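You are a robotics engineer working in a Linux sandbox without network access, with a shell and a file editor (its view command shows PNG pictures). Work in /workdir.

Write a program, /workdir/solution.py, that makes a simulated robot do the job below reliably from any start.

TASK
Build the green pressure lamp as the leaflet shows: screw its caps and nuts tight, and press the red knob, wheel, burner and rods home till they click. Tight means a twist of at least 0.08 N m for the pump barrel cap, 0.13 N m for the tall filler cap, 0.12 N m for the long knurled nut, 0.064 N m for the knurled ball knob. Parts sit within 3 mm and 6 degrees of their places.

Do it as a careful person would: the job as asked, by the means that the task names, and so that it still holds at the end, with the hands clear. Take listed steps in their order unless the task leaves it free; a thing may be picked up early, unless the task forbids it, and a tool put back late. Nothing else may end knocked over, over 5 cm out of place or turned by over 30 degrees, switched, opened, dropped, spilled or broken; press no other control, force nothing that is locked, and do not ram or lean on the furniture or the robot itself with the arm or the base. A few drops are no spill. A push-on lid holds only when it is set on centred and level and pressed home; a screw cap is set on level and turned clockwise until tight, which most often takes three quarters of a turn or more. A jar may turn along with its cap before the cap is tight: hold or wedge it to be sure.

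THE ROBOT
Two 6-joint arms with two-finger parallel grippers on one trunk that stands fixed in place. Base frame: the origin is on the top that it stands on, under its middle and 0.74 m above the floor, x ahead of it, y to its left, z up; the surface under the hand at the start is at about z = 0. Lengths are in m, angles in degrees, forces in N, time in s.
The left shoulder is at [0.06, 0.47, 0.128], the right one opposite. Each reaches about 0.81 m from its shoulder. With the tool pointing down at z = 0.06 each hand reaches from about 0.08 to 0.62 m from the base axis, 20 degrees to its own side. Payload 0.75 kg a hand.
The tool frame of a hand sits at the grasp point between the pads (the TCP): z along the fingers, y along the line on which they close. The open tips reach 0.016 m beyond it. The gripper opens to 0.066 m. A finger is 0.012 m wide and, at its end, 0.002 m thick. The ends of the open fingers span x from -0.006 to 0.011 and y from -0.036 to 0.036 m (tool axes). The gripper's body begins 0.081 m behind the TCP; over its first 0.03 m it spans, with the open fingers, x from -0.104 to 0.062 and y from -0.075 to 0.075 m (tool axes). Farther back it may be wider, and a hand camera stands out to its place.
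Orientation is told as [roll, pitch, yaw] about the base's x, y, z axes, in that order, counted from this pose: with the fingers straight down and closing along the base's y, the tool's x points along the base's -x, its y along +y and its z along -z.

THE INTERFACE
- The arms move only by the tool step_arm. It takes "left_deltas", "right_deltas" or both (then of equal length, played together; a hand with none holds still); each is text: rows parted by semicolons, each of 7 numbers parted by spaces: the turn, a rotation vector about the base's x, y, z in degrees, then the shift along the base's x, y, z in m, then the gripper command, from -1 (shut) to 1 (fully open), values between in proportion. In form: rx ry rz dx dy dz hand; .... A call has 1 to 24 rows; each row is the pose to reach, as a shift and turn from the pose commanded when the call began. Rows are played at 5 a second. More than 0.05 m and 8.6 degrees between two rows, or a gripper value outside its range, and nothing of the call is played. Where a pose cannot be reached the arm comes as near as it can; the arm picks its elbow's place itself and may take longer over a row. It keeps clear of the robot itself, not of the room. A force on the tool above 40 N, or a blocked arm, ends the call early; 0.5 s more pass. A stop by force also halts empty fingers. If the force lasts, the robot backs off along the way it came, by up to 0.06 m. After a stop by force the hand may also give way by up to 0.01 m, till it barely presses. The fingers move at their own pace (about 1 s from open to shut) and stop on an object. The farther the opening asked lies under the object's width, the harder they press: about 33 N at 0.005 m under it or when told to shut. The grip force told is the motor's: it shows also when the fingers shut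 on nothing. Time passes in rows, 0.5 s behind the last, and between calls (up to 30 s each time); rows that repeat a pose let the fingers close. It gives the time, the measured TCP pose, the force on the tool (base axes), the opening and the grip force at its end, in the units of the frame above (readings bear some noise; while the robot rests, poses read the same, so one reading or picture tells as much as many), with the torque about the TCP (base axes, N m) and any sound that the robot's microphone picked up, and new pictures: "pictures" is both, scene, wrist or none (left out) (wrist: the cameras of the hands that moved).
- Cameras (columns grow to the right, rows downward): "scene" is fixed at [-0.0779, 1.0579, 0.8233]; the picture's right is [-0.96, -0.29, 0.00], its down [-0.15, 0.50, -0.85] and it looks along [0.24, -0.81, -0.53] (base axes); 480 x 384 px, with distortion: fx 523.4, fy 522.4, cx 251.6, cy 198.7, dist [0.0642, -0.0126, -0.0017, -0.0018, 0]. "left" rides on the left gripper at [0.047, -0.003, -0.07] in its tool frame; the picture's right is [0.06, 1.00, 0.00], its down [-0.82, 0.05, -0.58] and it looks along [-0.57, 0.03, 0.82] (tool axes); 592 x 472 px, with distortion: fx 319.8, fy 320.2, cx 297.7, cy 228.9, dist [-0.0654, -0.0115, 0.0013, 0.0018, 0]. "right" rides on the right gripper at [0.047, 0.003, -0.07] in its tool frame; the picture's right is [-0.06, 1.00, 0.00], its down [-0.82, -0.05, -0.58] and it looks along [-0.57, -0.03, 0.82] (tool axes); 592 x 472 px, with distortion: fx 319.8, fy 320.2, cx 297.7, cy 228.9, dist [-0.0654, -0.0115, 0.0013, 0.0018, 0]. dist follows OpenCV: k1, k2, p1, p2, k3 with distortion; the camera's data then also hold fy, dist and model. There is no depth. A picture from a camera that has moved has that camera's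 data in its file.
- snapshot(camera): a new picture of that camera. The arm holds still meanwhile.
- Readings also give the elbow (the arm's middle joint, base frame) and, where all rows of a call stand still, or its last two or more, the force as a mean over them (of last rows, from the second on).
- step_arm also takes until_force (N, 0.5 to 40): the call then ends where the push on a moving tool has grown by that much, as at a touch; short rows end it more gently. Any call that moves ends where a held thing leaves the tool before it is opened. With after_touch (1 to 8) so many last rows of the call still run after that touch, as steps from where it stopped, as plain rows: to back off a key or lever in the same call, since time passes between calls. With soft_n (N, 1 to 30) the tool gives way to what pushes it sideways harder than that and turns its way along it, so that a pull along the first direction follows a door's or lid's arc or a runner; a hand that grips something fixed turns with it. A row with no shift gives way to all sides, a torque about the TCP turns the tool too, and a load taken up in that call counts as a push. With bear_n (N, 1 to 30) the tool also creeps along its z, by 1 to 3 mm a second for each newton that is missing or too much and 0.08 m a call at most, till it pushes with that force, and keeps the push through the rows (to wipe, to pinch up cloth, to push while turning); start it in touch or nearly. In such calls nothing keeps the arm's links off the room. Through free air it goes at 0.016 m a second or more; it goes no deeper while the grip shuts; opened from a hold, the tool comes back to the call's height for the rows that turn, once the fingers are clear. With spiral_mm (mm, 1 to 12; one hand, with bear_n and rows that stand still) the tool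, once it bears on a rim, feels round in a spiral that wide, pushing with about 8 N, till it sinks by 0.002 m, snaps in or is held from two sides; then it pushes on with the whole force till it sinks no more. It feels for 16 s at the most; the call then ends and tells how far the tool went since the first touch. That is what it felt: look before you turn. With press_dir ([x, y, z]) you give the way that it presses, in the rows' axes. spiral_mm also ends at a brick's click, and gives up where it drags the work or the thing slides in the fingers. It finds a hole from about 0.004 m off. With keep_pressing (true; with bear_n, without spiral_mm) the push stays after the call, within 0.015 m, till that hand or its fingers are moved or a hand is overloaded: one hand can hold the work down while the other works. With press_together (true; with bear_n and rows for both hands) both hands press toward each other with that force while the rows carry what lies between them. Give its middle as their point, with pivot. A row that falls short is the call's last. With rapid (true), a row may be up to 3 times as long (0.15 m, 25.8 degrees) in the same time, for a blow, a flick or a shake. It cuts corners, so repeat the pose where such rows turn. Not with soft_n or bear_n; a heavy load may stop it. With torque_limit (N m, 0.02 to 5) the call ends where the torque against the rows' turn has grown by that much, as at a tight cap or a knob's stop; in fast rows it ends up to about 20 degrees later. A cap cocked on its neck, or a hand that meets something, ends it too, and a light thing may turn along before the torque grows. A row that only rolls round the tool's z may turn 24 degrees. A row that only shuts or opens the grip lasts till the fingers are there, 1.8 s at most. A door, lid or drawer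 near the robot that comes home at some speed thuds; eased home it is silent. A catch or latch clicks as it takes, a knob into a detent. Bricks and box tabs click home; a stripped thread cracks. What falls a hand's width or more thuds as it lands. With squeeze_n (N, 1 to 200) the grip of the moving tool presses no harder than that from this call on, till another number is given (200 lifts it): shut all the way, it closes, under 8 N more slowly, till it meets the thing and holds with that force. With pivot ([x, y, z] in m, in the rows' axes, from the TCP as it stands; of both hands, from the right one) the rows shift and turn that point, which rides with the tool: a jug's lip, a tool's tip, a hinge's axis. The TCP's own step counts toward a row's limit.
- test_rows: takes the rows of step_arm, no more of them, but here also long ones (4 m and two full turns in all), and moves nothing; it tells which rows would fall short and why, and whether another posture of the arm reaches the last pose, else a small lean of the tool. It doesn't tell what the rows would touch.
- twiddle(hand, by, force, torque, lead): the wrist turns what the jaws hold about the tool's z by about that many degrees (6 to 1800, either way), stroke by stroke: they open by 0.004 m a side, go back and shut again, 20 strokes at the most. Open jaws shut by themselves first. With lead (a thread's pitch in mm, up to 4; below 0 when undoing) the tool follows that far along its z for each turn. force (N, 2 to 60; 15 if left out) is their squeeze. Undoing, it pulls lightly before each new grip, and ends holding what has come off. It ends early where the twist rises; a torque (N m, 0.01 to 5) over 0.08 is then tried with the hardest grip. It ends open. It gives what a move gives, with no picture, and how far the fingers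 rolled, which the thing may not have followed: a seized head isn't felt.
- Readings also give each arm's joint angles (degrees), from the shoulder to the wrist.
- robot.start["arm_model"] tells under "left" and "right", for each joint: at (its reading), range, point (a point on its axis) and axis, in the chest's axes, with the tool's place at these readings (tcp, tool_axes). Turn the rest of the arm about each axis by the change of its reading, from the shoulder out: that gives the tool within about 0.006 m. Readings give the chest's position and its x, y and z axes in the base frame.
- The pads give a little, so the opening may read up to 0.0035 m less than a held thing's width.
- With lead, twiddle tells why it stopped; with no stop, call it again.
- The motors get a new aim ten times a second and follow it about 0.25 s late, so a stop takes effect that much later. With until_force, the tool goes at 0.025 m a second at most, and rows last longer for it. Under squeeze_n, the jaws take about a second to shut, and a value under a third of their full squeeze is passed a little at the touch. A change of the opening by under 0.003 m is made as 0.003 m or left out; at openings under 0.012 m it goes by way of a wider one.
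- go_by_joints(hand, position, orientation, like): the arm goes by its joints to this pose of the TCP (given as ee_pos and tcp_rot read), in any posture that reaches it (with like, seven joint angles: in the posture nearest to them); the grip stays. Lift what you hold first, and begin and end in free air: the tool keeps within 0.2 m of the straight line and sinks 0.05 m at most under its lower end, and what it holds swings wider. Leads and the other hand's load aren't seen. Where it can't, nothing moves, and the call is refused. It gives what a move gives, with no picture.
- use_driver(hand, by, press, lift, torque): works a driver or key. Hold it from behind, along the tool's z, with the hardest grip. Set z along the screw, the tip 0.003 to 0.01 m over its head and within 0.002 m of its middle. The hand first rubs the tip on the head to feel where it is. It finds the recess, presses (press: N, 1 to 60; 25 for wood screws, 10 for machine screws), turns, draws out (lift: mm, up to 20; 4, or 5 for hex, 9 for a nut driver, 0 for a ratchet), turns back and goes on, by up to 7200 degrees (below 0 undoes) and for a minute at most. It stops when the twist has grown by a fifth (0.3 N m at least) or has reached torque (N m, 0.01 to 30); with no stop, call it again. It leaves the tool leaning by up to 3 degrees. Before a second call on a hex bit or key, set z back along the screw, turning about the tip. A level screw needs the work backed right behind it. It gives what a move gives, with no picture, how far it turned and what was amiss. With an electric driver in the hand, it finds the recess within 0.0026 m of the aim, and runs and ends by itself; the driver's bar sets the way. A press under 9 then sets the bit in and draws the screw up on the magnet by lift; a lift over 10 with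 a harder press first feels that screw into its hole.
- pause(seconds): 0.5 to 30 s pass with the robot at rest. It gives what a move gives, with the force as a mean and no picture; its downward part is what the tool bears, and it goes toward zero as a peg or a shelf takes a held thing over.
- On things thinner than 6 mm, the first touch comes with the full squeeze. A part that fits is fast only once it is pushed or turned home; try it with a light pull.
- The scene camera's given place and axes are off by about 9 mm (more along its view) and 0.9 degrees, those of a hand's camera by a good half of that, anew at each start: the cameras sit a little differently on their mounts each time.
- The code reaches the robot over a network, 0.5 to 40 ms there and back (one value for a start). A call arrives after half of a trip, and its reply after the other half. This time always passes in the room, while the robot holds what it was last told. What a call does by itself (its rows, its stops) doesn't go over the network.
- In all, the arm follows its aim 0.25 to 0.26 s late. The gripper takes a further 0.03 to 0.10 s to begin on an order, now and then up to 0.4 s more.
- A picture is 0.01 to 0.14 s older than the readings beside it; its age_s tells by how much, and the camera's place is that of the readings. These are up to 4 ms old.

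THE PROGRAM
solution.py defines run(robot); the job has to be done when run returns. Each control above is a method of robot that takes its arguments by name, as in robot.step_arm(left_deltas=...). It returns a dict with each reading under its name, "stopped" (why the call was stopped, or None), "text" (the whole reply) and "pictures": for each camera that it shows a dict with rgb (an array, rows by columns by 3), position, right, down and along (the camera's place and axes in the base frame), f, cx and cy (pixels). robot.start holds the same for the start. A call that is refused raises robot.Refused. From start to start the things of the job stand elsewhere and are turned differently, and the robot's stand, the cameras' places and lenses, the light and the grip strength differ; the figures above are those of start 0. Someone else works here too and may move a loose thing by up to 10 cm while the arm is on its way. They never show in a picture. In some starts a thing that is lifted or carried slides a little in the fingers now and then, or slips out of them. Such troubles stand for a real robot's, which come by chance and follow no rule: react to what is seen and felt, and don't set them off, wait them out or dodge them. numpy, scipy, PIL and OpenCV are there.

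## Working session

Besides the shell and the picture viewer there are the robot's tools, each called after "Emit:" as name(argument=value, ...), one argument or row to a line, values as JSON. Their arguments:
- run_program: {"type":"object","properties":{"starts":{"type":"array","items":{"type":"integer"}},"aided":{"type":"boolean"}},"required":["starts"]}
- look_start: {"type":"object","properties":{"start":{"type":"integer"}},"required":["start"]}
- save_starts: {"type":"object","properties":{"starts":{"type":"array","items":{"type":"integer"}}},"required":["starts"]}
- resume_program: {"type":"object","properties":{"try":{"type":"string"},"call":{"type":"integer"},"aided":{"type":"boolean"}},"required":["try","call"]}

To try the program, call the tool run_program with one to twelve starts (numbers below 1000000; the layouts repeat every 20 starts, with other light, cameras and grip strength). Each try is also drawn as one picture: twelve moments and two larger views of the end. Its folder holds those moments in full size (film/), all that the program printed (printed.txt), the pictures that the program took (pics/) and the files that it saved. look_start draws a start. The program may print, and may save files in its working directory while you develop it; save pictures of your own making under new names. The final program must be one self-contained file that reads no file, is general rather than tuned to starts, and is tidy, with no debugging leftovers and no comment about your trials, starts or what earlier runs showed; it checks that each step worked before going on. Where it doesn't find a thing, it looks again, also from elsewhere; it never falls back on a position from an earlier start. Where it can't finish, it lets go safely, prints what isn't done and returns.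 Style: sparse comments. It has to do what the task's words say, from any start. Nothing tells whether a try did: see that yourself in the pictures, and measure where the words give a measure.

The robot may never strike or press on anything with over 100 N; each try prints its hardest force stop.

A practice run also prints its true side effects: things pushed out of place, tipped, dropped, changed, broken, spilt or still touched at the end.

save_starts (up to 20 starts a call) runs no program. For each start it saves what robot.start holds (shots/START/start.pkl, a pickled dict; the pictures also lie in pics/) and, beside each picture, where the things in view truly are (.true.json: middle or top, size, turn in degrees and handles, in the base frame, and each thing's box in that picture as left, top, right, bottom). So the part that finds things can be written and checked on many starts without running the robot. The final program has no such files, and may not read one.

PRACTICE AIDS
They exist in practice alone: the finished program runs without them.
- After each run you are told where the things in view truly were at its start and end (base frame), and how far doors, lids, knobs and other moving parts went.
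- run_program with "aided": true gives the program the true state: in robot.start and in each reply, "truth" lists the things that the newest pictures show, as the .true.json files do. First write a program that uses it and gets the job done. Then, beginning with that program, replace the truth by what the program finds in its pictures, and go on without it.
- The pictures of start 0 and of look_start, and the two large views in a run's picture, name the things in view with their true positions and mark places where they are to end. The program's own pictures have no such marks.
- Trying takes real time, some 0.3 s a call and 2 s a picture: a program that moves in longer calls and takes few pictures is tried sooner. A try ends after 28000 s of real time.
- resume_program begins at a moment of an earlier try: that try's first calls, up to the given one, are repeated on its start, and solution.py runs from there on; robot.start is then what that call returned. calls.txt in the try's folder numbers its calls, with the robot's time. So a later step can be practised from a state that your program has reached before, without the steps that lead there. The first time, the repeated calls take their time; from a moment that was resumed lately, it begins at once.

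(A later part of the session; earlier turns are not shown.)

```bash
cd /workdir/dev; cat p7_plan.py p8_survey.py
```

```text
# ---------------------------------------------------------------- planning

LEAFLET = np.array([(0.255 + 0.65 * z, y, z) for y in np.arange(-0.2, 0.221, 0.03) for z in np.arange(0, 0.25, 0.03)])
HAND_CLOUD = np.vstack([hull.cloud(15 * MM) for hull in HAND])
STRAIN = np.array([1.0, 1.0, 0.8, 0.5, 0.4, 0.25])
REST = np.array([-20, -15, 75, 0, 105, 0]) * DEG
WIDE = 15 * MM


def floor(P):
    """The height of the board, of the table, or of the clutter that may lie at the board's ends."""
    x, y = P[..., 0], np.abs(P[..., 1])
    return np.where(y > 0.45, 0.08, np.where((np.abs(x - 0.03) < 0.162) & (y < 0.413), BOARD_TOP * MM, 0))


def strain(Q):
    """How near the joints are to their limits, from 0 upward; infinite beyond them."""
    room = np.nan_to_num(np.minimum(Q - LIMITS[0], LIMITS[1] - Q), nan=-1)
    stretch = 5 * np.exp(-np.abs(Q[..., 2] - LIMITS[0, 2]) / (13 * DEG))
    return np.where(room.min(-1) > 0, np.exp(-np.abs(room) / (10 * DEG)).sum(-1) + stretch, np.inf)


def between(A, B, pitch=4 * MM):
    """Poses along the straight line from A to B."""
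    d = gap(B, A)
    return np.array([nudge(A, d * s) for s in np.linspace(0, 1, 2 + int(max(norm(d[:3]), 0.1 * norm(d[3:])) / pitch))])


class Room:
    """What one arm has to keep clear of, as points with radii."""

    def __init__(self, arm, skip=(), close=(), postures=()):
        """The things in close may be come near to; postures are those that the other arm is going to take."""
        self.arm, other = arm, arm.other
        foot = apply(arm.base, -arm.shoulder)
        groups = [(LEAFLET, 0.02), (np.linspace(foot, foot + 0.7 * Z, 24), 0.055)]
        groups += [(apply(a.base, np.linspace(-0.1 * Z, 0 * Z, 6)), 0.082) for a in (arm, other)]
        groups += [(apply(t.T, t.cloud), 0) for t in arm.world.things.values() if t not in (*skip, *close, arm.held)]
        for q in [other.q] * (other not in skip) + [q for q in postures if np.isfinite(q).all()]:
            T, joints = other.posed(q)
            groups += [(apply(T, HAND_CLOUD), 0.01), *[(apply(T @ t.local, t.cloud[::2]), 0.003) for t in other.fingers],
                       (np.linspace(joints[1:3], joints[2:4], 12).reshape(-1, 3), 0.055)]
        self.strict = sum(len(points) for points, _ in groups)
        groups += [(apply(t.T, t.cloud), 0) for t in close]
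        self.points = np.vstack([points for points, _ in groups]).astype(np.float32)
        self.radii = np.concatenate([np.full(len(points), radius) for points, radius in groups])
        self.tree = cKDTree(self.points)

    def margins(self, Q, opening, load=None):
        """How far the hand and its load (points in the tool's axes) stay clear at each posture."""
        margins = np.full(len(Q), -1.0)
        valid = np.flatnonzero(np.isfinite(strain(Q)))
        for k in np.array_split(valid, len(valid) // 24 + 1) if len(valid) else ():
            margins[k] = self.measure(*self.arm.posed(Q[k]), opening, load)
        return margins

    def measure(self, T, joints, opening, load):
        t, R = T[:, None, :3, 3], T[:, :3, :3]
        corners = np.vstack([h.corners for h in HAND] +
                            [h.corners + side * Y * opening / 2 for side in (-1, 1) for h in FINGERS[side]])
        corners = corners @ R.swapaxes(1, 2) + t
        out = corners[..., 2] - floor(corners)
        out[:, -32:] += 4 * MM * (out[:, -32:] > 1.2 * MM) * (self.strict < len(self.points))
        out = np.minimum(out.min(1), 0.04)
        out = np.minimum.reduce([out, joints[:, 2, 1] + 0.53, joints[:, 3, 2] - 0.07, 0.21 - joints[:, 3, 0]])
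        near = np.flatnonzero(((self.points > corners.min((0, 1)) - 0.08) & (self.points < corners.max((0, 1)) + 0.08)).all(1))
        local = (self.points[near] - t.astype(np.float32)) @ R.astype(np.float32)
        local[..., 1] = np.abs(local[..., 1])
        pose, k = np.nonzero((np.abs(local + np.float32([0.02, 0, 0.11])) < np.float32([0.15, 0.13, 0.17])).all(2))
        p, k = local[pose, k], near[k]
        far = np.minimum.reduce([(hull.planes[:, :3] @ (p - shift).T + hull.planes[:, 3:]).max(0) - spare
                                 for hulls, shift, spare in ((HAND, 0, 3 * MM), (FINGERS[1], Y * opening / 2, 0))
                                 for hull in hulls]) - self.radii[k]
        np.minimum.at(out, pose, far + 5 * MM * (k >= self.strict) * (far > 0.7 * MM))
        links = np.linspace(joints[:, 2], joints[:, 3], 6, axis=1)
        groups = [(links, 0.045)] + ([] if load is None else [(load @ R.swapaxes(1, 2) + t, 0)])
        for points, radius in groups:
            far, k = self.tree.query(points, distance_upper_bound=radius + 0.05)
            far = np.minimum(far - self.radii[k % len(self.radii)], points[..., 2] - floor(points))
            out = np.minimum(out, far.min(1) - radius)
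        return out

    def route(self, goal, opening):
        """A clear joint path from where the arm is: two random trees grow until they meet, then corners are cut."""
        arm = self.arm
        load = None if arm.held is None else apply(arm.held.local, arm.held.outline)
        ends = np.array([arm.q.clip(LIMITS[0] + 1e-3, LIMITS[1] - 1e-3), goal])
        tight, tips = self.margins(ends, opening, load), arm.posed(ends)[0][:, :3, 3]

        def leg(a, b):
            """The straight way from a toward b, as far as it is clear; near the ends it may be as tight as they are."""
            Q = np.linspace(a, b, 2 + int(norm((b - a) * [0.7, 0.7, 0.5, 0.3, 0.3, 0.12]) / 0.008))
            away = norm(arm.posed(Q)[0][:, None, :3, 3] - tips, axis=2)
            need = np.minimum((tight - 1.5 * MM + 0.2 * np.maximum(away - 2 * tight, 0)).min(1), WIDE)
            for k in range(1, len(Q), 12):
                blocked = np.flatnonzero(self.margins(Q[k:k + 12], opening, load) < need[k:k + 12])
                if len(blocked):
                    return Q[:max(k + blocked[0] - 1, 1)]
            return Q

        def grow(tree, target):
            branch = min(tree, key=lambda branch: norm((branch[-1] - target) * STRAIN))
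            tree.append(np.r_[branch, leg(branch[-1], target)[1:]])
            return tree[-1][-1]

        trees = [[q[None]] for q in ends]
        for n, target in enumerate([goal, *self.samples(ends, 500)]):
            target = grow(trees[n % 2], target)
            if np.allclose(grow(trees[1 - n % 2], target), target):
                break
        else:
            raise Trouble(f'the {arm.side} arm finds no clear way')
        path = np.r_[trees[0][-1], trees[1][-1][-2::-1]]
        for _ in range(40 * (n > 0)):
            i, j = np.sort(RANDOM.integers(-5, len(path) + 5, 2).clip(0, len(path) - 1))
            cut = leg(path[i], path[j])
            if np.allclose(cut[-1], path[j]) and len(cut) <= j - i:
                path = np.r_[path[:i], cut, path[j + 1:]]
        return path

    def samples(self, ends, count):
        """Random postures between and round the ends, ever more widely strewn."""
        wild = np.linspace(0.4, 1.5, count)[:, None]
        Q = ends[0] + RANDOM.uniform(-0.5, 1.5, (count, 1)).clip(0, 1) * (ends[1] - ends[0])
        T = self.arm.posed(Q)[0]
        T[:, :3, 3] += wild * (RANDOM.normal((0, 0, 0.1), 0.08, (count, 3)) - 0.05 * T[:, :3, 2])
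        moved = self.arm.solve(T)
        Q = Q + wild * RANDOM.normal([0, -20, -5, 0, 0, 0], [20, 15, 15, 8, 15, 15], Q.shape) * DEG
        Q = np.where(np.isfinite(strain(moved))[:, None] & (RANDOM.random((count, 1)) < 0.7), moved, Q)
        return Q[np.isfinite(strain(Q))]


def travel(arm, goal, opening=None):
    """Goes to a posture through free air."""
    path = Room(arm).route(goal, max(arm.opening, opening or 0))
    path[0] = arm.q
    if opening is not None:
        arm.hand = 2 * opening / OPEN - 1
    if not arm.follow(path, 30 * MM if arm.held is None else 24 * MM, True):
        raise Trouble(f'the {arm.side} arm was stopped on its way')
    if not arm.sure and Room(arm).margins(arm.q[None], arm.opening)[0] > 12 * MM:
        arm.anchor()


def park(arm):
    travel(arm, REST * [1 if arm.side == 'left' else -1, 1, 1, 1, 1, 1], OPEN)


def line(arm, goal, stride=15 * MM):
    """Moves the tool straight to a pose."""
    Q = arm.solve(between(arm.T, goal))
    if not np.isfinite(Q).all() or np.abs(np.diff(Q, axis=0)).max() > 20 * DEG:
        raise Trouble(f'the {arm.side} arm cannot reach that far')
    if not arm.follow(Q - Q[0] + arm.q, stride):
        raise Trouble(f'the {arm.side} arm was stopped')


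def withdraw(arm):
    """Draws the open hand out from between the parts, upward or back along the fingers."""
    room, back, choices = Room(arm), -arm.T[:3, 2], []
    for way, length in itertools.product((Z, unit(Z + back), back), (0.03, 0.045, 0.06, 0.08)):
        goal = shifted(arm.T, way * length)
        margins = room.margins(arm.solve(between(arm.T, goal)), arm.opening)
        choices.append((min(margins[-1], WIDE) + 5 * min(margins.min() - margins[0], 0) - 0.03 * length, goal))
    line(arm, max(choices, key=lambda choice: choice[0])[1])


def creep(arm, goal, point):
    """One small move to the goal, minding most where a point of the tool gets to, and sparing joints that would
    have to turn back. Returns whether there was anything to gain."""
    weight = 1 / np.r_[0.15 * MM, 0.15 * MM, 0.5 * MM, 0.4 * DEG, 0.4 * DEG, 0.4 * DEG]
    e = weight * gap(goal @ frame(point), arm.T @ frame(point))
    J = weight[:, None] * lever(-arm.T[:3, :3] @ point) @ np.kron(np.eye(2), arm.base[:3, :3]) @ arm.J
    least, best = e @ e - 3, None
    for free in np.array(list(itertools.product((0, 1), repeat=6))[1:]):
        dq = np.linalg.solve((J * free).T @ (J * free) + np.eye(6) / DEG ** 2, (J * free).T @ e)
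        cost = norm(J @ dq - e) ** 2 + free @ ((np.sign(dq) != arm.slack) * [2, 30, 15, 2, 3, 1] + 0.2)
        if cost < least:
            least, best = cost, dq
    say('     creep', e / weight / np.r_[[MM] * 3, [DEG] * 3], None if best is None else best / DEG, arm.slack, arm.force)  #D
    if best is not None and not arm.follow(np.array([arm.q, arm.q + best]), 4 * MM):
        raise Trouble(f'the {arm.side} arm was stopped')
    return best is not None


def above(arm, goal, point):
    return apply(arm.T, point)[2] - apply(goal, point)[2]


def steer(arm, goal, point, steps=4, spare=1.2 * MM):
    """Creeps to the goal; the tool may stay under it by spare."""
    for _ in range(steps):
        height = above(arm, goal, point)
        if not creep(arm, shifted(goal, np.clip(height, -spare, 0) * Z), point):
            break


def lower(arm, goal, point):
    """Creeps down the upright line to the goal, or until the tool meets something; returns how far it fell short."""
    calm = max(arm.force[2], 3.0)
    for _ in range(60):
        height = above(arm, goal, point)
        stride = min(height, 2.5 * MM) if height < 9 * MM else min(height - 6.5 * MM, 10 * MM)
        if height < 0.7 * MM or not creep(arm, shifted(goal, (height - stride) * Z), point):
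            break
        if height - above(arm, goal, point) > 0.7 * stride:
            calm = min(max(arm.force[2], 2.0), calm + 1.5)
        if arm.force[2] > calm + 6:
            break
    return above(arm, goal, point)


def sights(arm, target, distances, slopes):
    """Postures from which the camera sees the target clear of the fingers, with each one's line of sight."""
    grid = itertools.product(np.arange(0, 360, 15.0), slopes, (0, -35, 35, -70, 70, -110, 110), distances)
    way, slope, roll, far = (np.array(list(grid)) * [DEG, DEG, DEG, 1]).T
    V = spins(Z, way) @ spins(Y, np.pi / 2 + slope)
    R = V @ spins(Z, roll) @ rot(Y * 17 * DEG)
    Q = arm.solve(frames(target - far[:, None] * V[:, :, 2] - R @ arm.mount[:3, 3], R))
    k = np.isfinite(strain(Q))
    return Q[k], V[k, :, 2], far[k], roll[k]


def visit(arm, Q, cost, suits=None):
    """Goes to the cheapest of the postures Q that is clear and suits."""
    room = Room(arm)
    order = np.argsort(cost + 0.6 * strain(Q) + 0.15 * norm((Q - arm.q) * STRAIN, axis=1))[:1200]
    for k in np.array_split(order, len(order) // 24 + 1):
        for i in k[room.margins(Q[k], OPEN) > WIDE + 8 * MM]:
            if suits is None or suits(i):
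                return travel(arm, Q[i], OPEN)
    raise Trouble(f'the {arm.side} arm finds no place to look from')


def aim(arm, target, way, slope, far):
    """Points the camera at the target, as nearly as it can along that heading and slope (degrees)."""
    Q, lines, distance, roll = sights(arm, target, far * np.array([0.85, 1, 1.2]), slope + np.array([-24, -12, 0, 10]))
    wish = heading(way * DEG) * np.cos(slope * DEG) - Z * np.sin(slope * DEG)
    visit(arm, Q, 2 * norm(lines - wish, axis=1) + 2 * np.abs(distance / far - 1) + 0.3 * np.abs(roll))


# ---------------------------------------------------------------- looking round

SURVEY = [('left', (-30, 170), -30, 65), ('left', (0, 260), -80, 55), ('left', (-150, -40), -80, 55),
          ('right', (-140, -110), 70, 65), ('right', (-160, -240), 100, 70), ('right', (-20, -150), 100, 65),
          ('right', (40, -160), 30, 62), ('right', (110, -300), 0, 58), ('right', (-30, -320), 20, 70),
          ('right', (-50, -320), -40, 60), ('right', (40, -350), -50, 65)]


def look(arm):
    """Takes a picture and places it by what stands firm."""
    view = arm.world.snap(arm)
    view.placed = arm.world.register(view)
    return view


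def get_bearings(world):
    tank, views = world.put('tank', spot(0, 0, BOARD_TOP), spread([0.7, 0.7, 0.1], [0.1, 0.1, 1])), []
    for arm, side in ((world.left, 1), (world.right, -1)):
        for way, slope in ((-60, 55), (-40, 62), (-80, 50), (-55, 68)):
            aim(arm, np.array([0, 0.04 * side, 0.06]), way * side, slope, 0.3)
            view = world.snap(arm)
            any(world.fit([view], arm.fingers, 0.6, spread(0.3, 0.3)) > 0.6 for _ in range(3))
            before = world.save()
            lock(world, view, 100)
            if world.register(view, [world.board, tank], 0.47):
                views.append(view)
                break
            world.load(before)
        else:
            raise Trouble('the tank is not to be seen')
    return views


def survey(world):
    """Finds the board, both arms' errors and the parts."""
    views = get_bearings(world)
    for name, T in HOMES.items():
        if name not in ZONES:
            world.put(name, T, spread([0.7, 0.7, 0.1], [0.5, 0.5, 1]))
    for side, at, way, slope in SURVEY:
        arm = getattr(world, side)
        aim(arm, np.r_[at, 15] * MM, way, slope, 0.3)
        views.append(look(arm))
    for _ in range(2):
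        find(world, {name: zone for name, zone in ZONES.items() if name not in world.things}, views)


def by_nearness(world, point):
    return sorted(world.arms, key=lambda arm: norm(arm.base[:2, 3] - point[:2]))


def seek(world, step):
    """Looks for a part where it was seen last, and then ever farther from there."""
    name, seat = step.name, step.place.pose(world)
    last = world.last_seen.get(name, frame(np.r_[np.mean(ZONES.get(name, np.zeros((2, 2))), 0) * MM, 0]))
    start, views = last[:2, 3] / MM, []
    tiles = sorted(itertools.product((-220, -20, 160), range(-400, 401, 200)), key=lambda at: norm(at - start))
    for at, half in [(start, 130), *[(tile, 110) for tile in tiles]]:
        target = np.r_[at, 15] * MM
        for turn in (-50, 50, 0):
            for arm in by_nearness(world, target):
                out = target - arm.base[:3, 3]
                with contextlib.suppress(Trouble):
                    aim(arm, target, np.arctan2(out[1], out[0]) / DEG + turn, 62, 0.28)
                    views.append(look(arm))
                    break
        find(world, {name: np.add(at, [[-half], [half]])}, views[-6:], True, [last, seat])
        if name in world.things:
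            world.things[name].firm = False
            return
    raise Trouble(f'the {name} is nowhere to be seen')


def wide_hole(view, part, known, height):
    """The evidence that the nut's end at this height has the wide hole, not the narrow one; 0 where it is unseen."""
    P = apply(part.T, [r * MM * heading(a) + height * Z for r in (4.7, 8.2) for a in np.arange(12) * np.pi / 6])
    eye, uv = view.T[:3, 3], view.project(P)
    seen = view.within(uv) & (cast([part, *known, *view.hands], eye, unit(P - eye))[0] > norm(P - eye, axis=1) - 0.5 * MM)
    inner, outer = view.tones(view.sample(view.rgb, uv[None])[0])[:, 0].reshape(2, -1)
    return (unit(eye - P[0]) @ part.T[:3, 2]) ** 2 * (ramp(outer - inner, 0.1, 0.6) * seen.reshape(2, -1).all(0)).mean()


def which_way(part, views, known):
    """Fits a part to the pictures, also end over end. Gives the better pose, its match and how clearly it is better."""
    ghosts = [part.at(part.T @ frame(part.middle, R) @ frame(-part.middle)) for R in (np.eye(3), rot(X * np.pi))]
    ghosts = ghosts[:1 if part.name in LARGE else 2]
    shares, counts = np.array([polish(ghost, views, known, spread(2, 5)) for ghost in ghosts]).T
    merits = (shares - 0.3) * counts / max(counts.mean(), 1) + 0.03 * np.array([ghost.T[2, 2] for ghost in ghosts])
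    if part.name == 'nut':
        merits += [sum(wide_hole(view, ghost, known, 0) - wide_hole(view, ghost, known, 2 * part.middle[2])
                       for view in views) for ghost in ghosts]
    say('  inspect', part.name, shares, counts, merits, pose(ghosts[merits.argmax()].T))  #D
    return ghosts[merits.argmax()].T, shares.max(), np.ptp(merits) if part.name == 'nut' else 1


def inspect(world, part):
    """Looks closely at a part from two sides or more, and makes out which end is which."""
    views, axis, known = [], part.T[:3, 2], [t for t in world.things.values() if t is not part]
    middle, outline = apply(part.T, part.middle), apply(part.T, part.outline)

    def suits(i):
        eye = middle - far[i] * lines[i]
        return (cast(known, eye, unit(outline - eye))[0] > norm(outline - eye, axis=1) - 2 * MM).mean() > clear

    for clear, arm in itertools.product((0.85, 0.85, 0.5, 0.1), by_nearness(world, middle)):
        Q, lines, far, roll = sights(arm, middle, np.array([0.13, 0.18, 0.24]) + part.sizes.max(), (28, 40, 52, 64))
        cost = 4 * np.abs(np.abs(lines @ axis) - 0.72) + 6 * far + 0.2 * np.abs(roll)
        for view in views:
            cost += 5 * np.maximum(lines @ unit(middle - view.T[:3, 3]) - 0.6, 0)
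        with contextlib.suppress(Trouble):
            visit(arm, Q, cost, suits)
            views.append(look(arm))
        T, share, lead = which_way(part, views, known)
        if len(views) > 1 and (lead > 0.5 or share < enough(part.name) - 0.08):
            break
    if share < enough(part.name) - 0.08:
        world.lose(part)
        raise Trouble(f'the {part.name} is not where it was')
    host = world.things['tank'] if middle[2] > 0.07 else world.board
    if len(part.shapes) == 1 and abs(T[2, 2]) < 0.9:
        T = T @ spot(0, 0, 0, np.arctan2(T[2, 1], T[2, 0]) / DEG)
    world.put(part.name, inv(host.T) @ T, spread(0.7, 1.5), host).firm = True
```

```bash
cd /workdir/dev; cat p9_grasp.py
```

```text
# ---------------------------------------------------------------- the leaflet (millimetres and degrees)

class Place:
    """A pose in the frame of a host. A part gets there from above, through gates: at each, a height on its own axis
    (the mouth) meets a point of another thing. A turn by period makes no difference (0: no turn does)."""

    def __init__(self, host, local, gates, period=0):
        self.host, self.local, self.period = host, local, period
        self.gates = [(mouth * MM, guide, np.array(point) * MM) for mouth, guide, point in gates]

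    def pose(self, world, part=None):
        """The place in the board's frame, turned as nearly as may be like the part."""
        T = world.things[self.host].T @ self.local
        if part is None:
            return T
        R = T[:3, :3].T @ swing(part.T[:3, 2], T[:3, 2]) @ part.T[:3, :3]
        yaw = np.arctan2(R[1, 0], R[0, 0]) / DEG
        return T @ spot(0, 0, 0, self.period * round(yaw / self.period) if self.period else yaw)

    def heights(self, world):
        """How far above the place the part meets each gate."""
        level = self.pose(world)[2, 3]
        return [apply(world.things[guide].T, point)[2] - mouth - level for mouth, guide, point in self.gates]

    def lift(self, world):
        return max(self.heights(world)) + 18 * MM


class Grip:
    """The fingers close on width, radius away from the part's axis, and reach down to the height low."""

    def __init__(self, width, low, radius=0.0):
        self.width, self.low, self.radius = width * MM, low * MM, radius * MM

    def holds(self, arm):
        return max(0.93 * self.width - 3.7 * MM, 0.8 * MM) < arm.opening < self.width + 3 * MM


class Step:
    """One part: where on the tank it is set down, and how much deeper it then goes: screwed to a twist,
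    pressed with the fingers on a ledge, or by its own weight."""

    def __init__(self, name, at, gates, grip, period=0, deeper=0.0, twist=0.0, ledge=None):
        self.name, self.place, self.grip = name, Place('tank', spot(*at), gates, period), grip
        self.deeper, self.twist, self.ledge = deeper * MM, twist, ledge
        self.falls = bool(deeper and not twist and not ledge)

    def offset(self, world):
        """How far the part is from its final place: sideways, upward and in angle."""
        part = world.things[self.name]
        d = gap(part.T, self.place.pose(world, part))
        return norm(d[:2]), d[2] + self.deeper, norm(d[3:])

    def rests(self, world):
        """Whether the part is set down in its place."""
        aside, height, angle = self.offset(world)
        return aside < 3 * MM and -3 * MM < height < 2.5 * MM + self.deeper * (not self.falls) and angle < 7 * DEG

    def settle(self, world, height):
        """Keeps what is thought of the part within the play of its place, up to a height above its final one."""
        part, play = world.things[self.name], np.r_[np.full(3, 1.2 * MM), np.full(3, 2 * DEG)]
        seat = inv(part.parent.T) @ shifted(self.place.pose(world, part), -self.deeper * Z)
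        part.local, part.firm = nudge(seat, gap(part.local, seat).clip(-play, play + np.r_[height * Z, 0 * Z])), True


PUMP, FILLER, VALVE, FEED, MIDDLE = (0, -58), (0, 58), (-58, 0), (-27, 0), (0, 0)
PISTON, JET, STEM = ('plunger', (0, 0, 64.6)), ('generator', (0, 0, 82)), ('burner', (0, 0, 156.7))
STEPS = [
    Step('plunger', (*PUMP, 28.2), [(0, 'tank', (*PUMP, 76))], Grip(5.9, 52)),
    Step('pump cap', (*PUMP, 72.7), [(0, *PISTON), (11, *PISTON), (0, 'tank', (*PUMP, 76))], Grip(27, 3.5),
         deeper=4.9, twist=0.08),
    Step('knob', (*PUMP, 87.6), [(0, *PISTON)], Grip(19.6, 3.5), deeper=1.5, ledge=Grip(0, 18.5)),
    Step('strainer', (*FILLER, 67), [(0, 'tank', (*FILLER, 79.7))], Grip(20.9, 14.5)),
    Step('wheel', (*VALVE, 78), [(0, 'tank', (*VALVE, 84))], Grip(28.3, 3.5), deeper=1.8, ledge=Grip(0, 16.8)),
    Step('filler cap', (*FILLER, 74), [(0, 'strainer', (0, 0, 20.1)), (0, 'tank', (*FILLER, 79.7))], Grip(29, 8),
         deeper=4.8, twist=0.13),
    Step('collar', (*MIDDLE, 64), [(0, 'tank', (*MIDDLE, 126)), (0, 'tank', (*MIDDLE, 92))], Grip(1.9, 32, 39.1)),
    Step('plate', (*MIDDLE, 110.2), [(0, 'tank', (*MIDDLE, 126))], Grip(2.3, 3.8, 51.8), period=360),
    Step('baffle', (*MIDDLE, 113), [(0, 'tank', (*MIDDLE, 126))], Grip(25.7, 3.8), period=360),
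    Step('generator', (*FEED, 116.2), [(0, 'tank', (*FEED, 126))], Grip(5.7, 52)),
    Step('nut', (*FEED, 120), [(0, *JET), (26, *JET), (0, 'tank', (*FEED, 129))], Grip(20.6, 13),
         deeper=5.2, twist=0.12),
    Step('burner', (*MIDDLE, 115.3), [(0, 'tank', (*MIDDLE, 123.1))], Grip(5.9, 103), period=360,
         deeper=1.7, ledge=Grip(5.9, 100)),
    *[Step(f'rod {k + 1}', (*at, 114), [(0, 'plate', (*at, 12.8))], Grip(5.9, 66), deeper=1.5, ledge=Grip(4.7, 88))
      for k, at in enumerate(BOSSES)],
    Step('globe', (*MIDDLE, 112.6), [(0, *STEM), (0, 'plate', (0, 0, 105)), (0, 'plate', (0, 0, 8.5))],
         Grip(2.6, 84, 47.8)),
    Step('ring', (*MIDDLE, 209), [(0, *STEM), (0, 'globe', (0, 0, 99))], Grip(2.1, 4, 51.8), period=90, deeper=11.7),
    Step('hood', (*MIDDLE, 205.5), [(0, *STEM), (46, *STEM)], Grip(58, 37)),
    Step('ball', (*MIDDLE, 265.6), [(0, *STEM)], Grip(25, 5), deeper=6.1, twist=0.064),
]
ROD_RACKS = [spot(*at, 12) for at in (*ROD_RACK, (-10, -255))]
RACKS = {'plunger': [HOMES['plunger']], 'burner': [HOMES['burner']], 'generator': [HOMES['generator']],
         **{f'rod {k + 1}': ROD_RACKS for k in range(4)}}
ANCHORS = np.array([(-70, -240, 0), (-70, 160, 0), (-180, -110, 0)]) * MM


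def stations(world, part, lying):
    """Free places where a part can be put down, to be taken afresh."""
    others = [t for t in world.things.values() if t is not part]
    if part.name in RACKS and not lying:
        places = [Place('board', T, [(0, 'board', (*T[:2, 3] / MM, 26))]) for T in RACKS[part.name]]
        if part.name.startswith('rod'):
            places += [step.place for step in STEPS if step.name.startswith('rod') and step.name != part.name]
        return [place for place in places if all(norm(t.T[:3, 3] - place.pose(world)[:3, 3]) > 12 * MM for t in others)]
    turns = [rot(Z * yaw * DEG) @ rot(Y * 90 * DEG) for yaw in range(0, 360, 45)] if lying else [np.eye(3)]
    cloud = (part.cloud - part.middle) @ turns[0].T
    clutter = cKDTree(np.vstack([apply(t.T, t.cloud)[:, :2] for t in others]))
    places = []
    for anchor in ANCHORS:
        spots = anchor + square(60, 10)
        room = clutter.query(spots[:, :2])[0] - norm(cloud[:, :2], axis=1).max()
        k = np.argmax(np.minimum(room, 30 * MM) - 0.15 * norm(spots - anchor, axis=1))
        for R in turns if room[k] > 8 * MM else ():
            T = frame(spots[k] + (floor(spots[k]) - cloud[:, 2].min()) * Z - R @ part.middle, R)
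            places.append(Place('board', T, [(0, 'board', T[:3, 3] / MM + 6 * Z)]))
    return places


# ---------------------------------------------------------------- choosing grasps

LEANS, TURNS = np.arange(-170, 181, 10) * DEG, np.arange(24) * 15 * DEG
PAD, AXLE = np.array([2.5, 0, 9.8]) * MM, np.array([0.5, 0, 9.8]) * MM
DEPTH, TIP, PLAY = 5.5 * MM, 5.1 * MM, 4 * MM


def grasps(grip, pad=PAD):
    """The tool's poses in the part's frame, by lean, wall and turn."""
    lean, wall, turn = np.meshgrid(LEANS, (-1, 1) if grip.radius else (0,), TURNS, indexing='ij')
    R = spins(Z, turn) @ spins(Y, np.pi - lean)
    height = grip.low + np.maximum(DEPTH * np.cos(lean) + TIP * np.abs(np.sin(lean)), 3 * MM)
    return frames(height[..., None] * Z + wall[..., None] * grip.radius * R[..., 1] - R @ pad, R)


def rate(room, T, rise, opening):
    """The cost of each tool pose, reached from rise above it; infinite where it cannot be had. Also gives the postures."""
    shape, T = T.shape[:-2], T.reshape(-1, 4, 4)
    Q = np.array([room.arm.solve(frames(T[:, :3, 3] + h * Z, T[:, :3, :3])) for h in levels(rise)])
    cost = strain(Q).max(0) + (np.arccos(-T[:, 2, 2].clip(-1, 1)) / (45 * DEG)) ** 2 + 3 * T[:, 2, 1] ** 2
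    cost[(T[:, 2, 2] > -0.15) | (np.abs(T[:, 2, 1]) > 0.6) | ~(np.ptp(Q, axis=0).max(1) < 70 * DEG)] = np.inf
    tightest = np.full(len(T), 1.0)
    for postures in Q:
        k = np.flatnonzero(np.isfinite(cost) & (tightest > 1.2 * MM))
        tightest[k] = np.minimum(tightest[k], room.margins(postures[k], opening))
    cost += np.where(tightest > 1.2 * MM, 4 * np.exp(-np.abs(tightest) / (3 * MM)), np.inf)
    cost += RANDOM.random(len(cost)) * min(room.arm.world.setbacks, 3)
    return cost.reshape(shape), Q[0].reshape(*shape, 6)


def levels(rise):
    return np.linspace(0, rise, 3 + int(rise / 0.06))


def column(arm, T, rise):
    """The postures on the way up from a tool pose."""
    return list(arm.solve(np.array([shifted(T, h * Z) for h in levels(rise)])))


def headroom(grip, part):
    """How far the hand has to rise to be clear of the part."""
    return max(0.035, apply(part.T, part.cloud)[:, 2].max() - apply(part.T, Z * grip.low)[2] + 0.018)


def reaches(arm, grip, part, pad=PAD):
    """The costs and postures of all grasps of a part where it is."""
    room = Room(arm, [arm.other], [part, arm.world.board])
    return rate(room, part.T @ grasps(grip, pad), headroom(grip, part), grip.width + 2 * PLAY)


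def sweeps(cost, Q):
    """For each grasp of a cap: the cost of the best clockwise stroke that begins with it, and its angle."""
    worst, best, angle = cost, np.full(cost.shape, np.inf), np.zeros(cost.shape)
    for n in range(1, 13):
        smooth = np.abs(np.roll(Q, n, -2) - np.roll(Q, n - 1, -2)).max(-1) < 40 * DEG
        worst = np.maximum(worst, np.where(smooth, np.roll(cost, n, -1), np.inf))
        better = worst + 12 / n < best
        best, angle = np.where(better, worst + 12 / n, best), np.where(better, n * 15 * DEG, angle)
    return best, angle


class Plan:
    """The one of the grasps G that serves best both to take a part and to put it at a place."""

    def __init__(self, arm, grip, part, place, G, picks):
        world = arm.world
        self.arm, self.place, self.lift, target = arm, place, place.lift(world), place.pose(world)
        T = target @ G
        T[~np.isfinite(picks).any(-1)] = np.nan
        room = Room(arm, [arm.other, part], [part.at(target)] * (part is not arm.held) + [world.board])
        puts, Q = rate(room, T, self.lift, grip.width + 1.5 * PLAY)
        link = np.where((np.subtract.outer(np.arange(24), np.arange(24)) * 15) % (place.period or 15), np.inf, 0)
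        total = picks[..., None] + puts[..., None, :] + link
        lean, wall, first, second = np.unravel_index(total.argmin(), total.shape)
        self.cost, self.grasp = total.min(), G[lean, wall, first]
        self.target = T[lean, wall, second] @ inv(self.grasp)
        self.text = '%s to %s %s cost %.1f = %.1f + %.1f lean %.0f turn %.0f>%.0f %s' % (arm.side, place.host, pose(place.local), self.cost, picks[lean, wall, first], puts[lean, wall, second], LEANS[lean] / DEG, first * 15, second * 15, (Q[lean, wall, second] / DEG).round())  #D


def plans(world, grip, part, places):
    """The feasible ways to get the part to one of the places, the cheapest first."""
    found = []
    for arm in world.arms if places else ():
        if part is arm.held:
            G = frames(np.zeros(3), spins(Z, TURNS))[None, None] @ inv(part.local)
            picks = np.where(TURNS, np.inf, 0)[None, None]
        elif part is not arm.other.held:
            G, picks = grasps(grip), reaches(arm, grip, part)[0]
        if part is not arm.other.held and np.isfinite(picks).any():
            found += [Plan(arm, grip, part, place, G, picks) for place in places]
    return sorted((plan for plan in found if np.isfinite(plan.cost)), key=lambda plan: plan.cost)


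def choose(world, step, direct=True):
    """The plan that takes the part to its place or, where no good grasp serves for that, to a station on the way."""
    part = world.things[step.name]
    found = plans(world, step.grip, part, [step.place] * direct)[:1]
    for lying, good in ((False, 7), (True, 12))[:2 - (part.name == 'burner')]:
        if any(plan.cost < good for plan in found):
            break
        for plan in plans(world, step.grip, part, stations(world, part, lying)):
            if any(other.cost < max(good, plan.cost + 3) for other in found):
                break
            world.things[step.name] = ghost = part.at(plan.target)
            onward = plans(world, step.grip, ghost, [step.place])
            world.things[step.name] = part
            plan.cost += 1 + (onward[0].cost if onward else 50)
            found.append(plan)
    if not found:
        raise Trouble(f'no grasp serves for the {step.name}')
    say('  plan', step.name, min(found, key=lambda plan: plan.cost).text, 'total %.1f' % min(plan.cost for plan in found))  #D
    return min(found, key=lambda plan: plan.cost)


def watch(arm, part, poses, grasp, opening, postures):
    """Brings the idle arm to where it best sees the part, held at the poses, clear of the other arm's postures."""
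    worker, stages = arm.other, []

    def insight(eye, q, ghost, hiding):
        view = copy.copy(eye.view)
        view.T = eye.posed(q)[0] @ eye.mount
        edges = Edges(view, [ghost], hiding, 6.0)
        J = np.c_[edges.push, np.cross(edges.P - ghost.T[:3, 3], edges.push)]
        return J.T @ J * 15 / (len(J) + 40)

    def doubt(q):
        fingers = arm.bulk(q, OPEN)[:2]
        variances = [np.diag(np.linalg.inv(known + insight(arm, q, ghost, scene + fingers)))
                     for ghost, scene, known in stages]
        return np.average(np.sqrt(variances) @ np.r_[np.array([1, 1, 0.4]) / MM, np.array([0.4, 0.4, 0]) / DEG],
                          weights=weights)

    for T in poses:
        ghost, q = part.at(T), worker.solve(T @ grasp)
        scene = [t for t in arm.world.things.values() if t is not part] + [ghost] + worker.bulk(q, opening)
        stages.append((ghost, scene, np.linalg.inv(spread(2, 4)) + 0.1 * insight(worker, q, ghost, scene[:-2])))
    weights = (3, 1)[:len(poses)]
    target = np.average([apply(T, 0.7 * part.middle) for T in poses], 0, weights)
    room, tried = Room(arm, postures=postures), []
    for distances in ((0.14, 0.18, 0.24, 0.33), (0.4, 0.48)):
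        Q, _, far, roll = sights(arm, target, np.array(distances) + part.sizes.max() / 2, (14, 26, 38, 52))
        cost = 0.1 * np.abs(roll) + 0.3 * strain(Q) + 0.1 * norm((Q - arm.q) * STRAIN, axis=1)
        order = np.argsort(cost + 3 * far + RANDOM.random(len(Q)))[:900]
        for k in np.array_split(order, len(order) // 30 + 1):
            if len(tried) < 50:
                tried += [(cost[i] + doubt(Q[i]), i) for i in k[room.margins(Q[k], OPEN) > WIDE + 8 * MM]]
        if tried:
            say('  watch', len(tried), 'best %.2f' % min(tried)[0], 'own %.2f' % cost[min(tried)[1]], 'far %.2f' % far[min(tried)[1]])  #D
            return travel(arm, Q[min(tried)[1]], OPEN)
    say('  watch PARKED')  #D
    park(arm)
```

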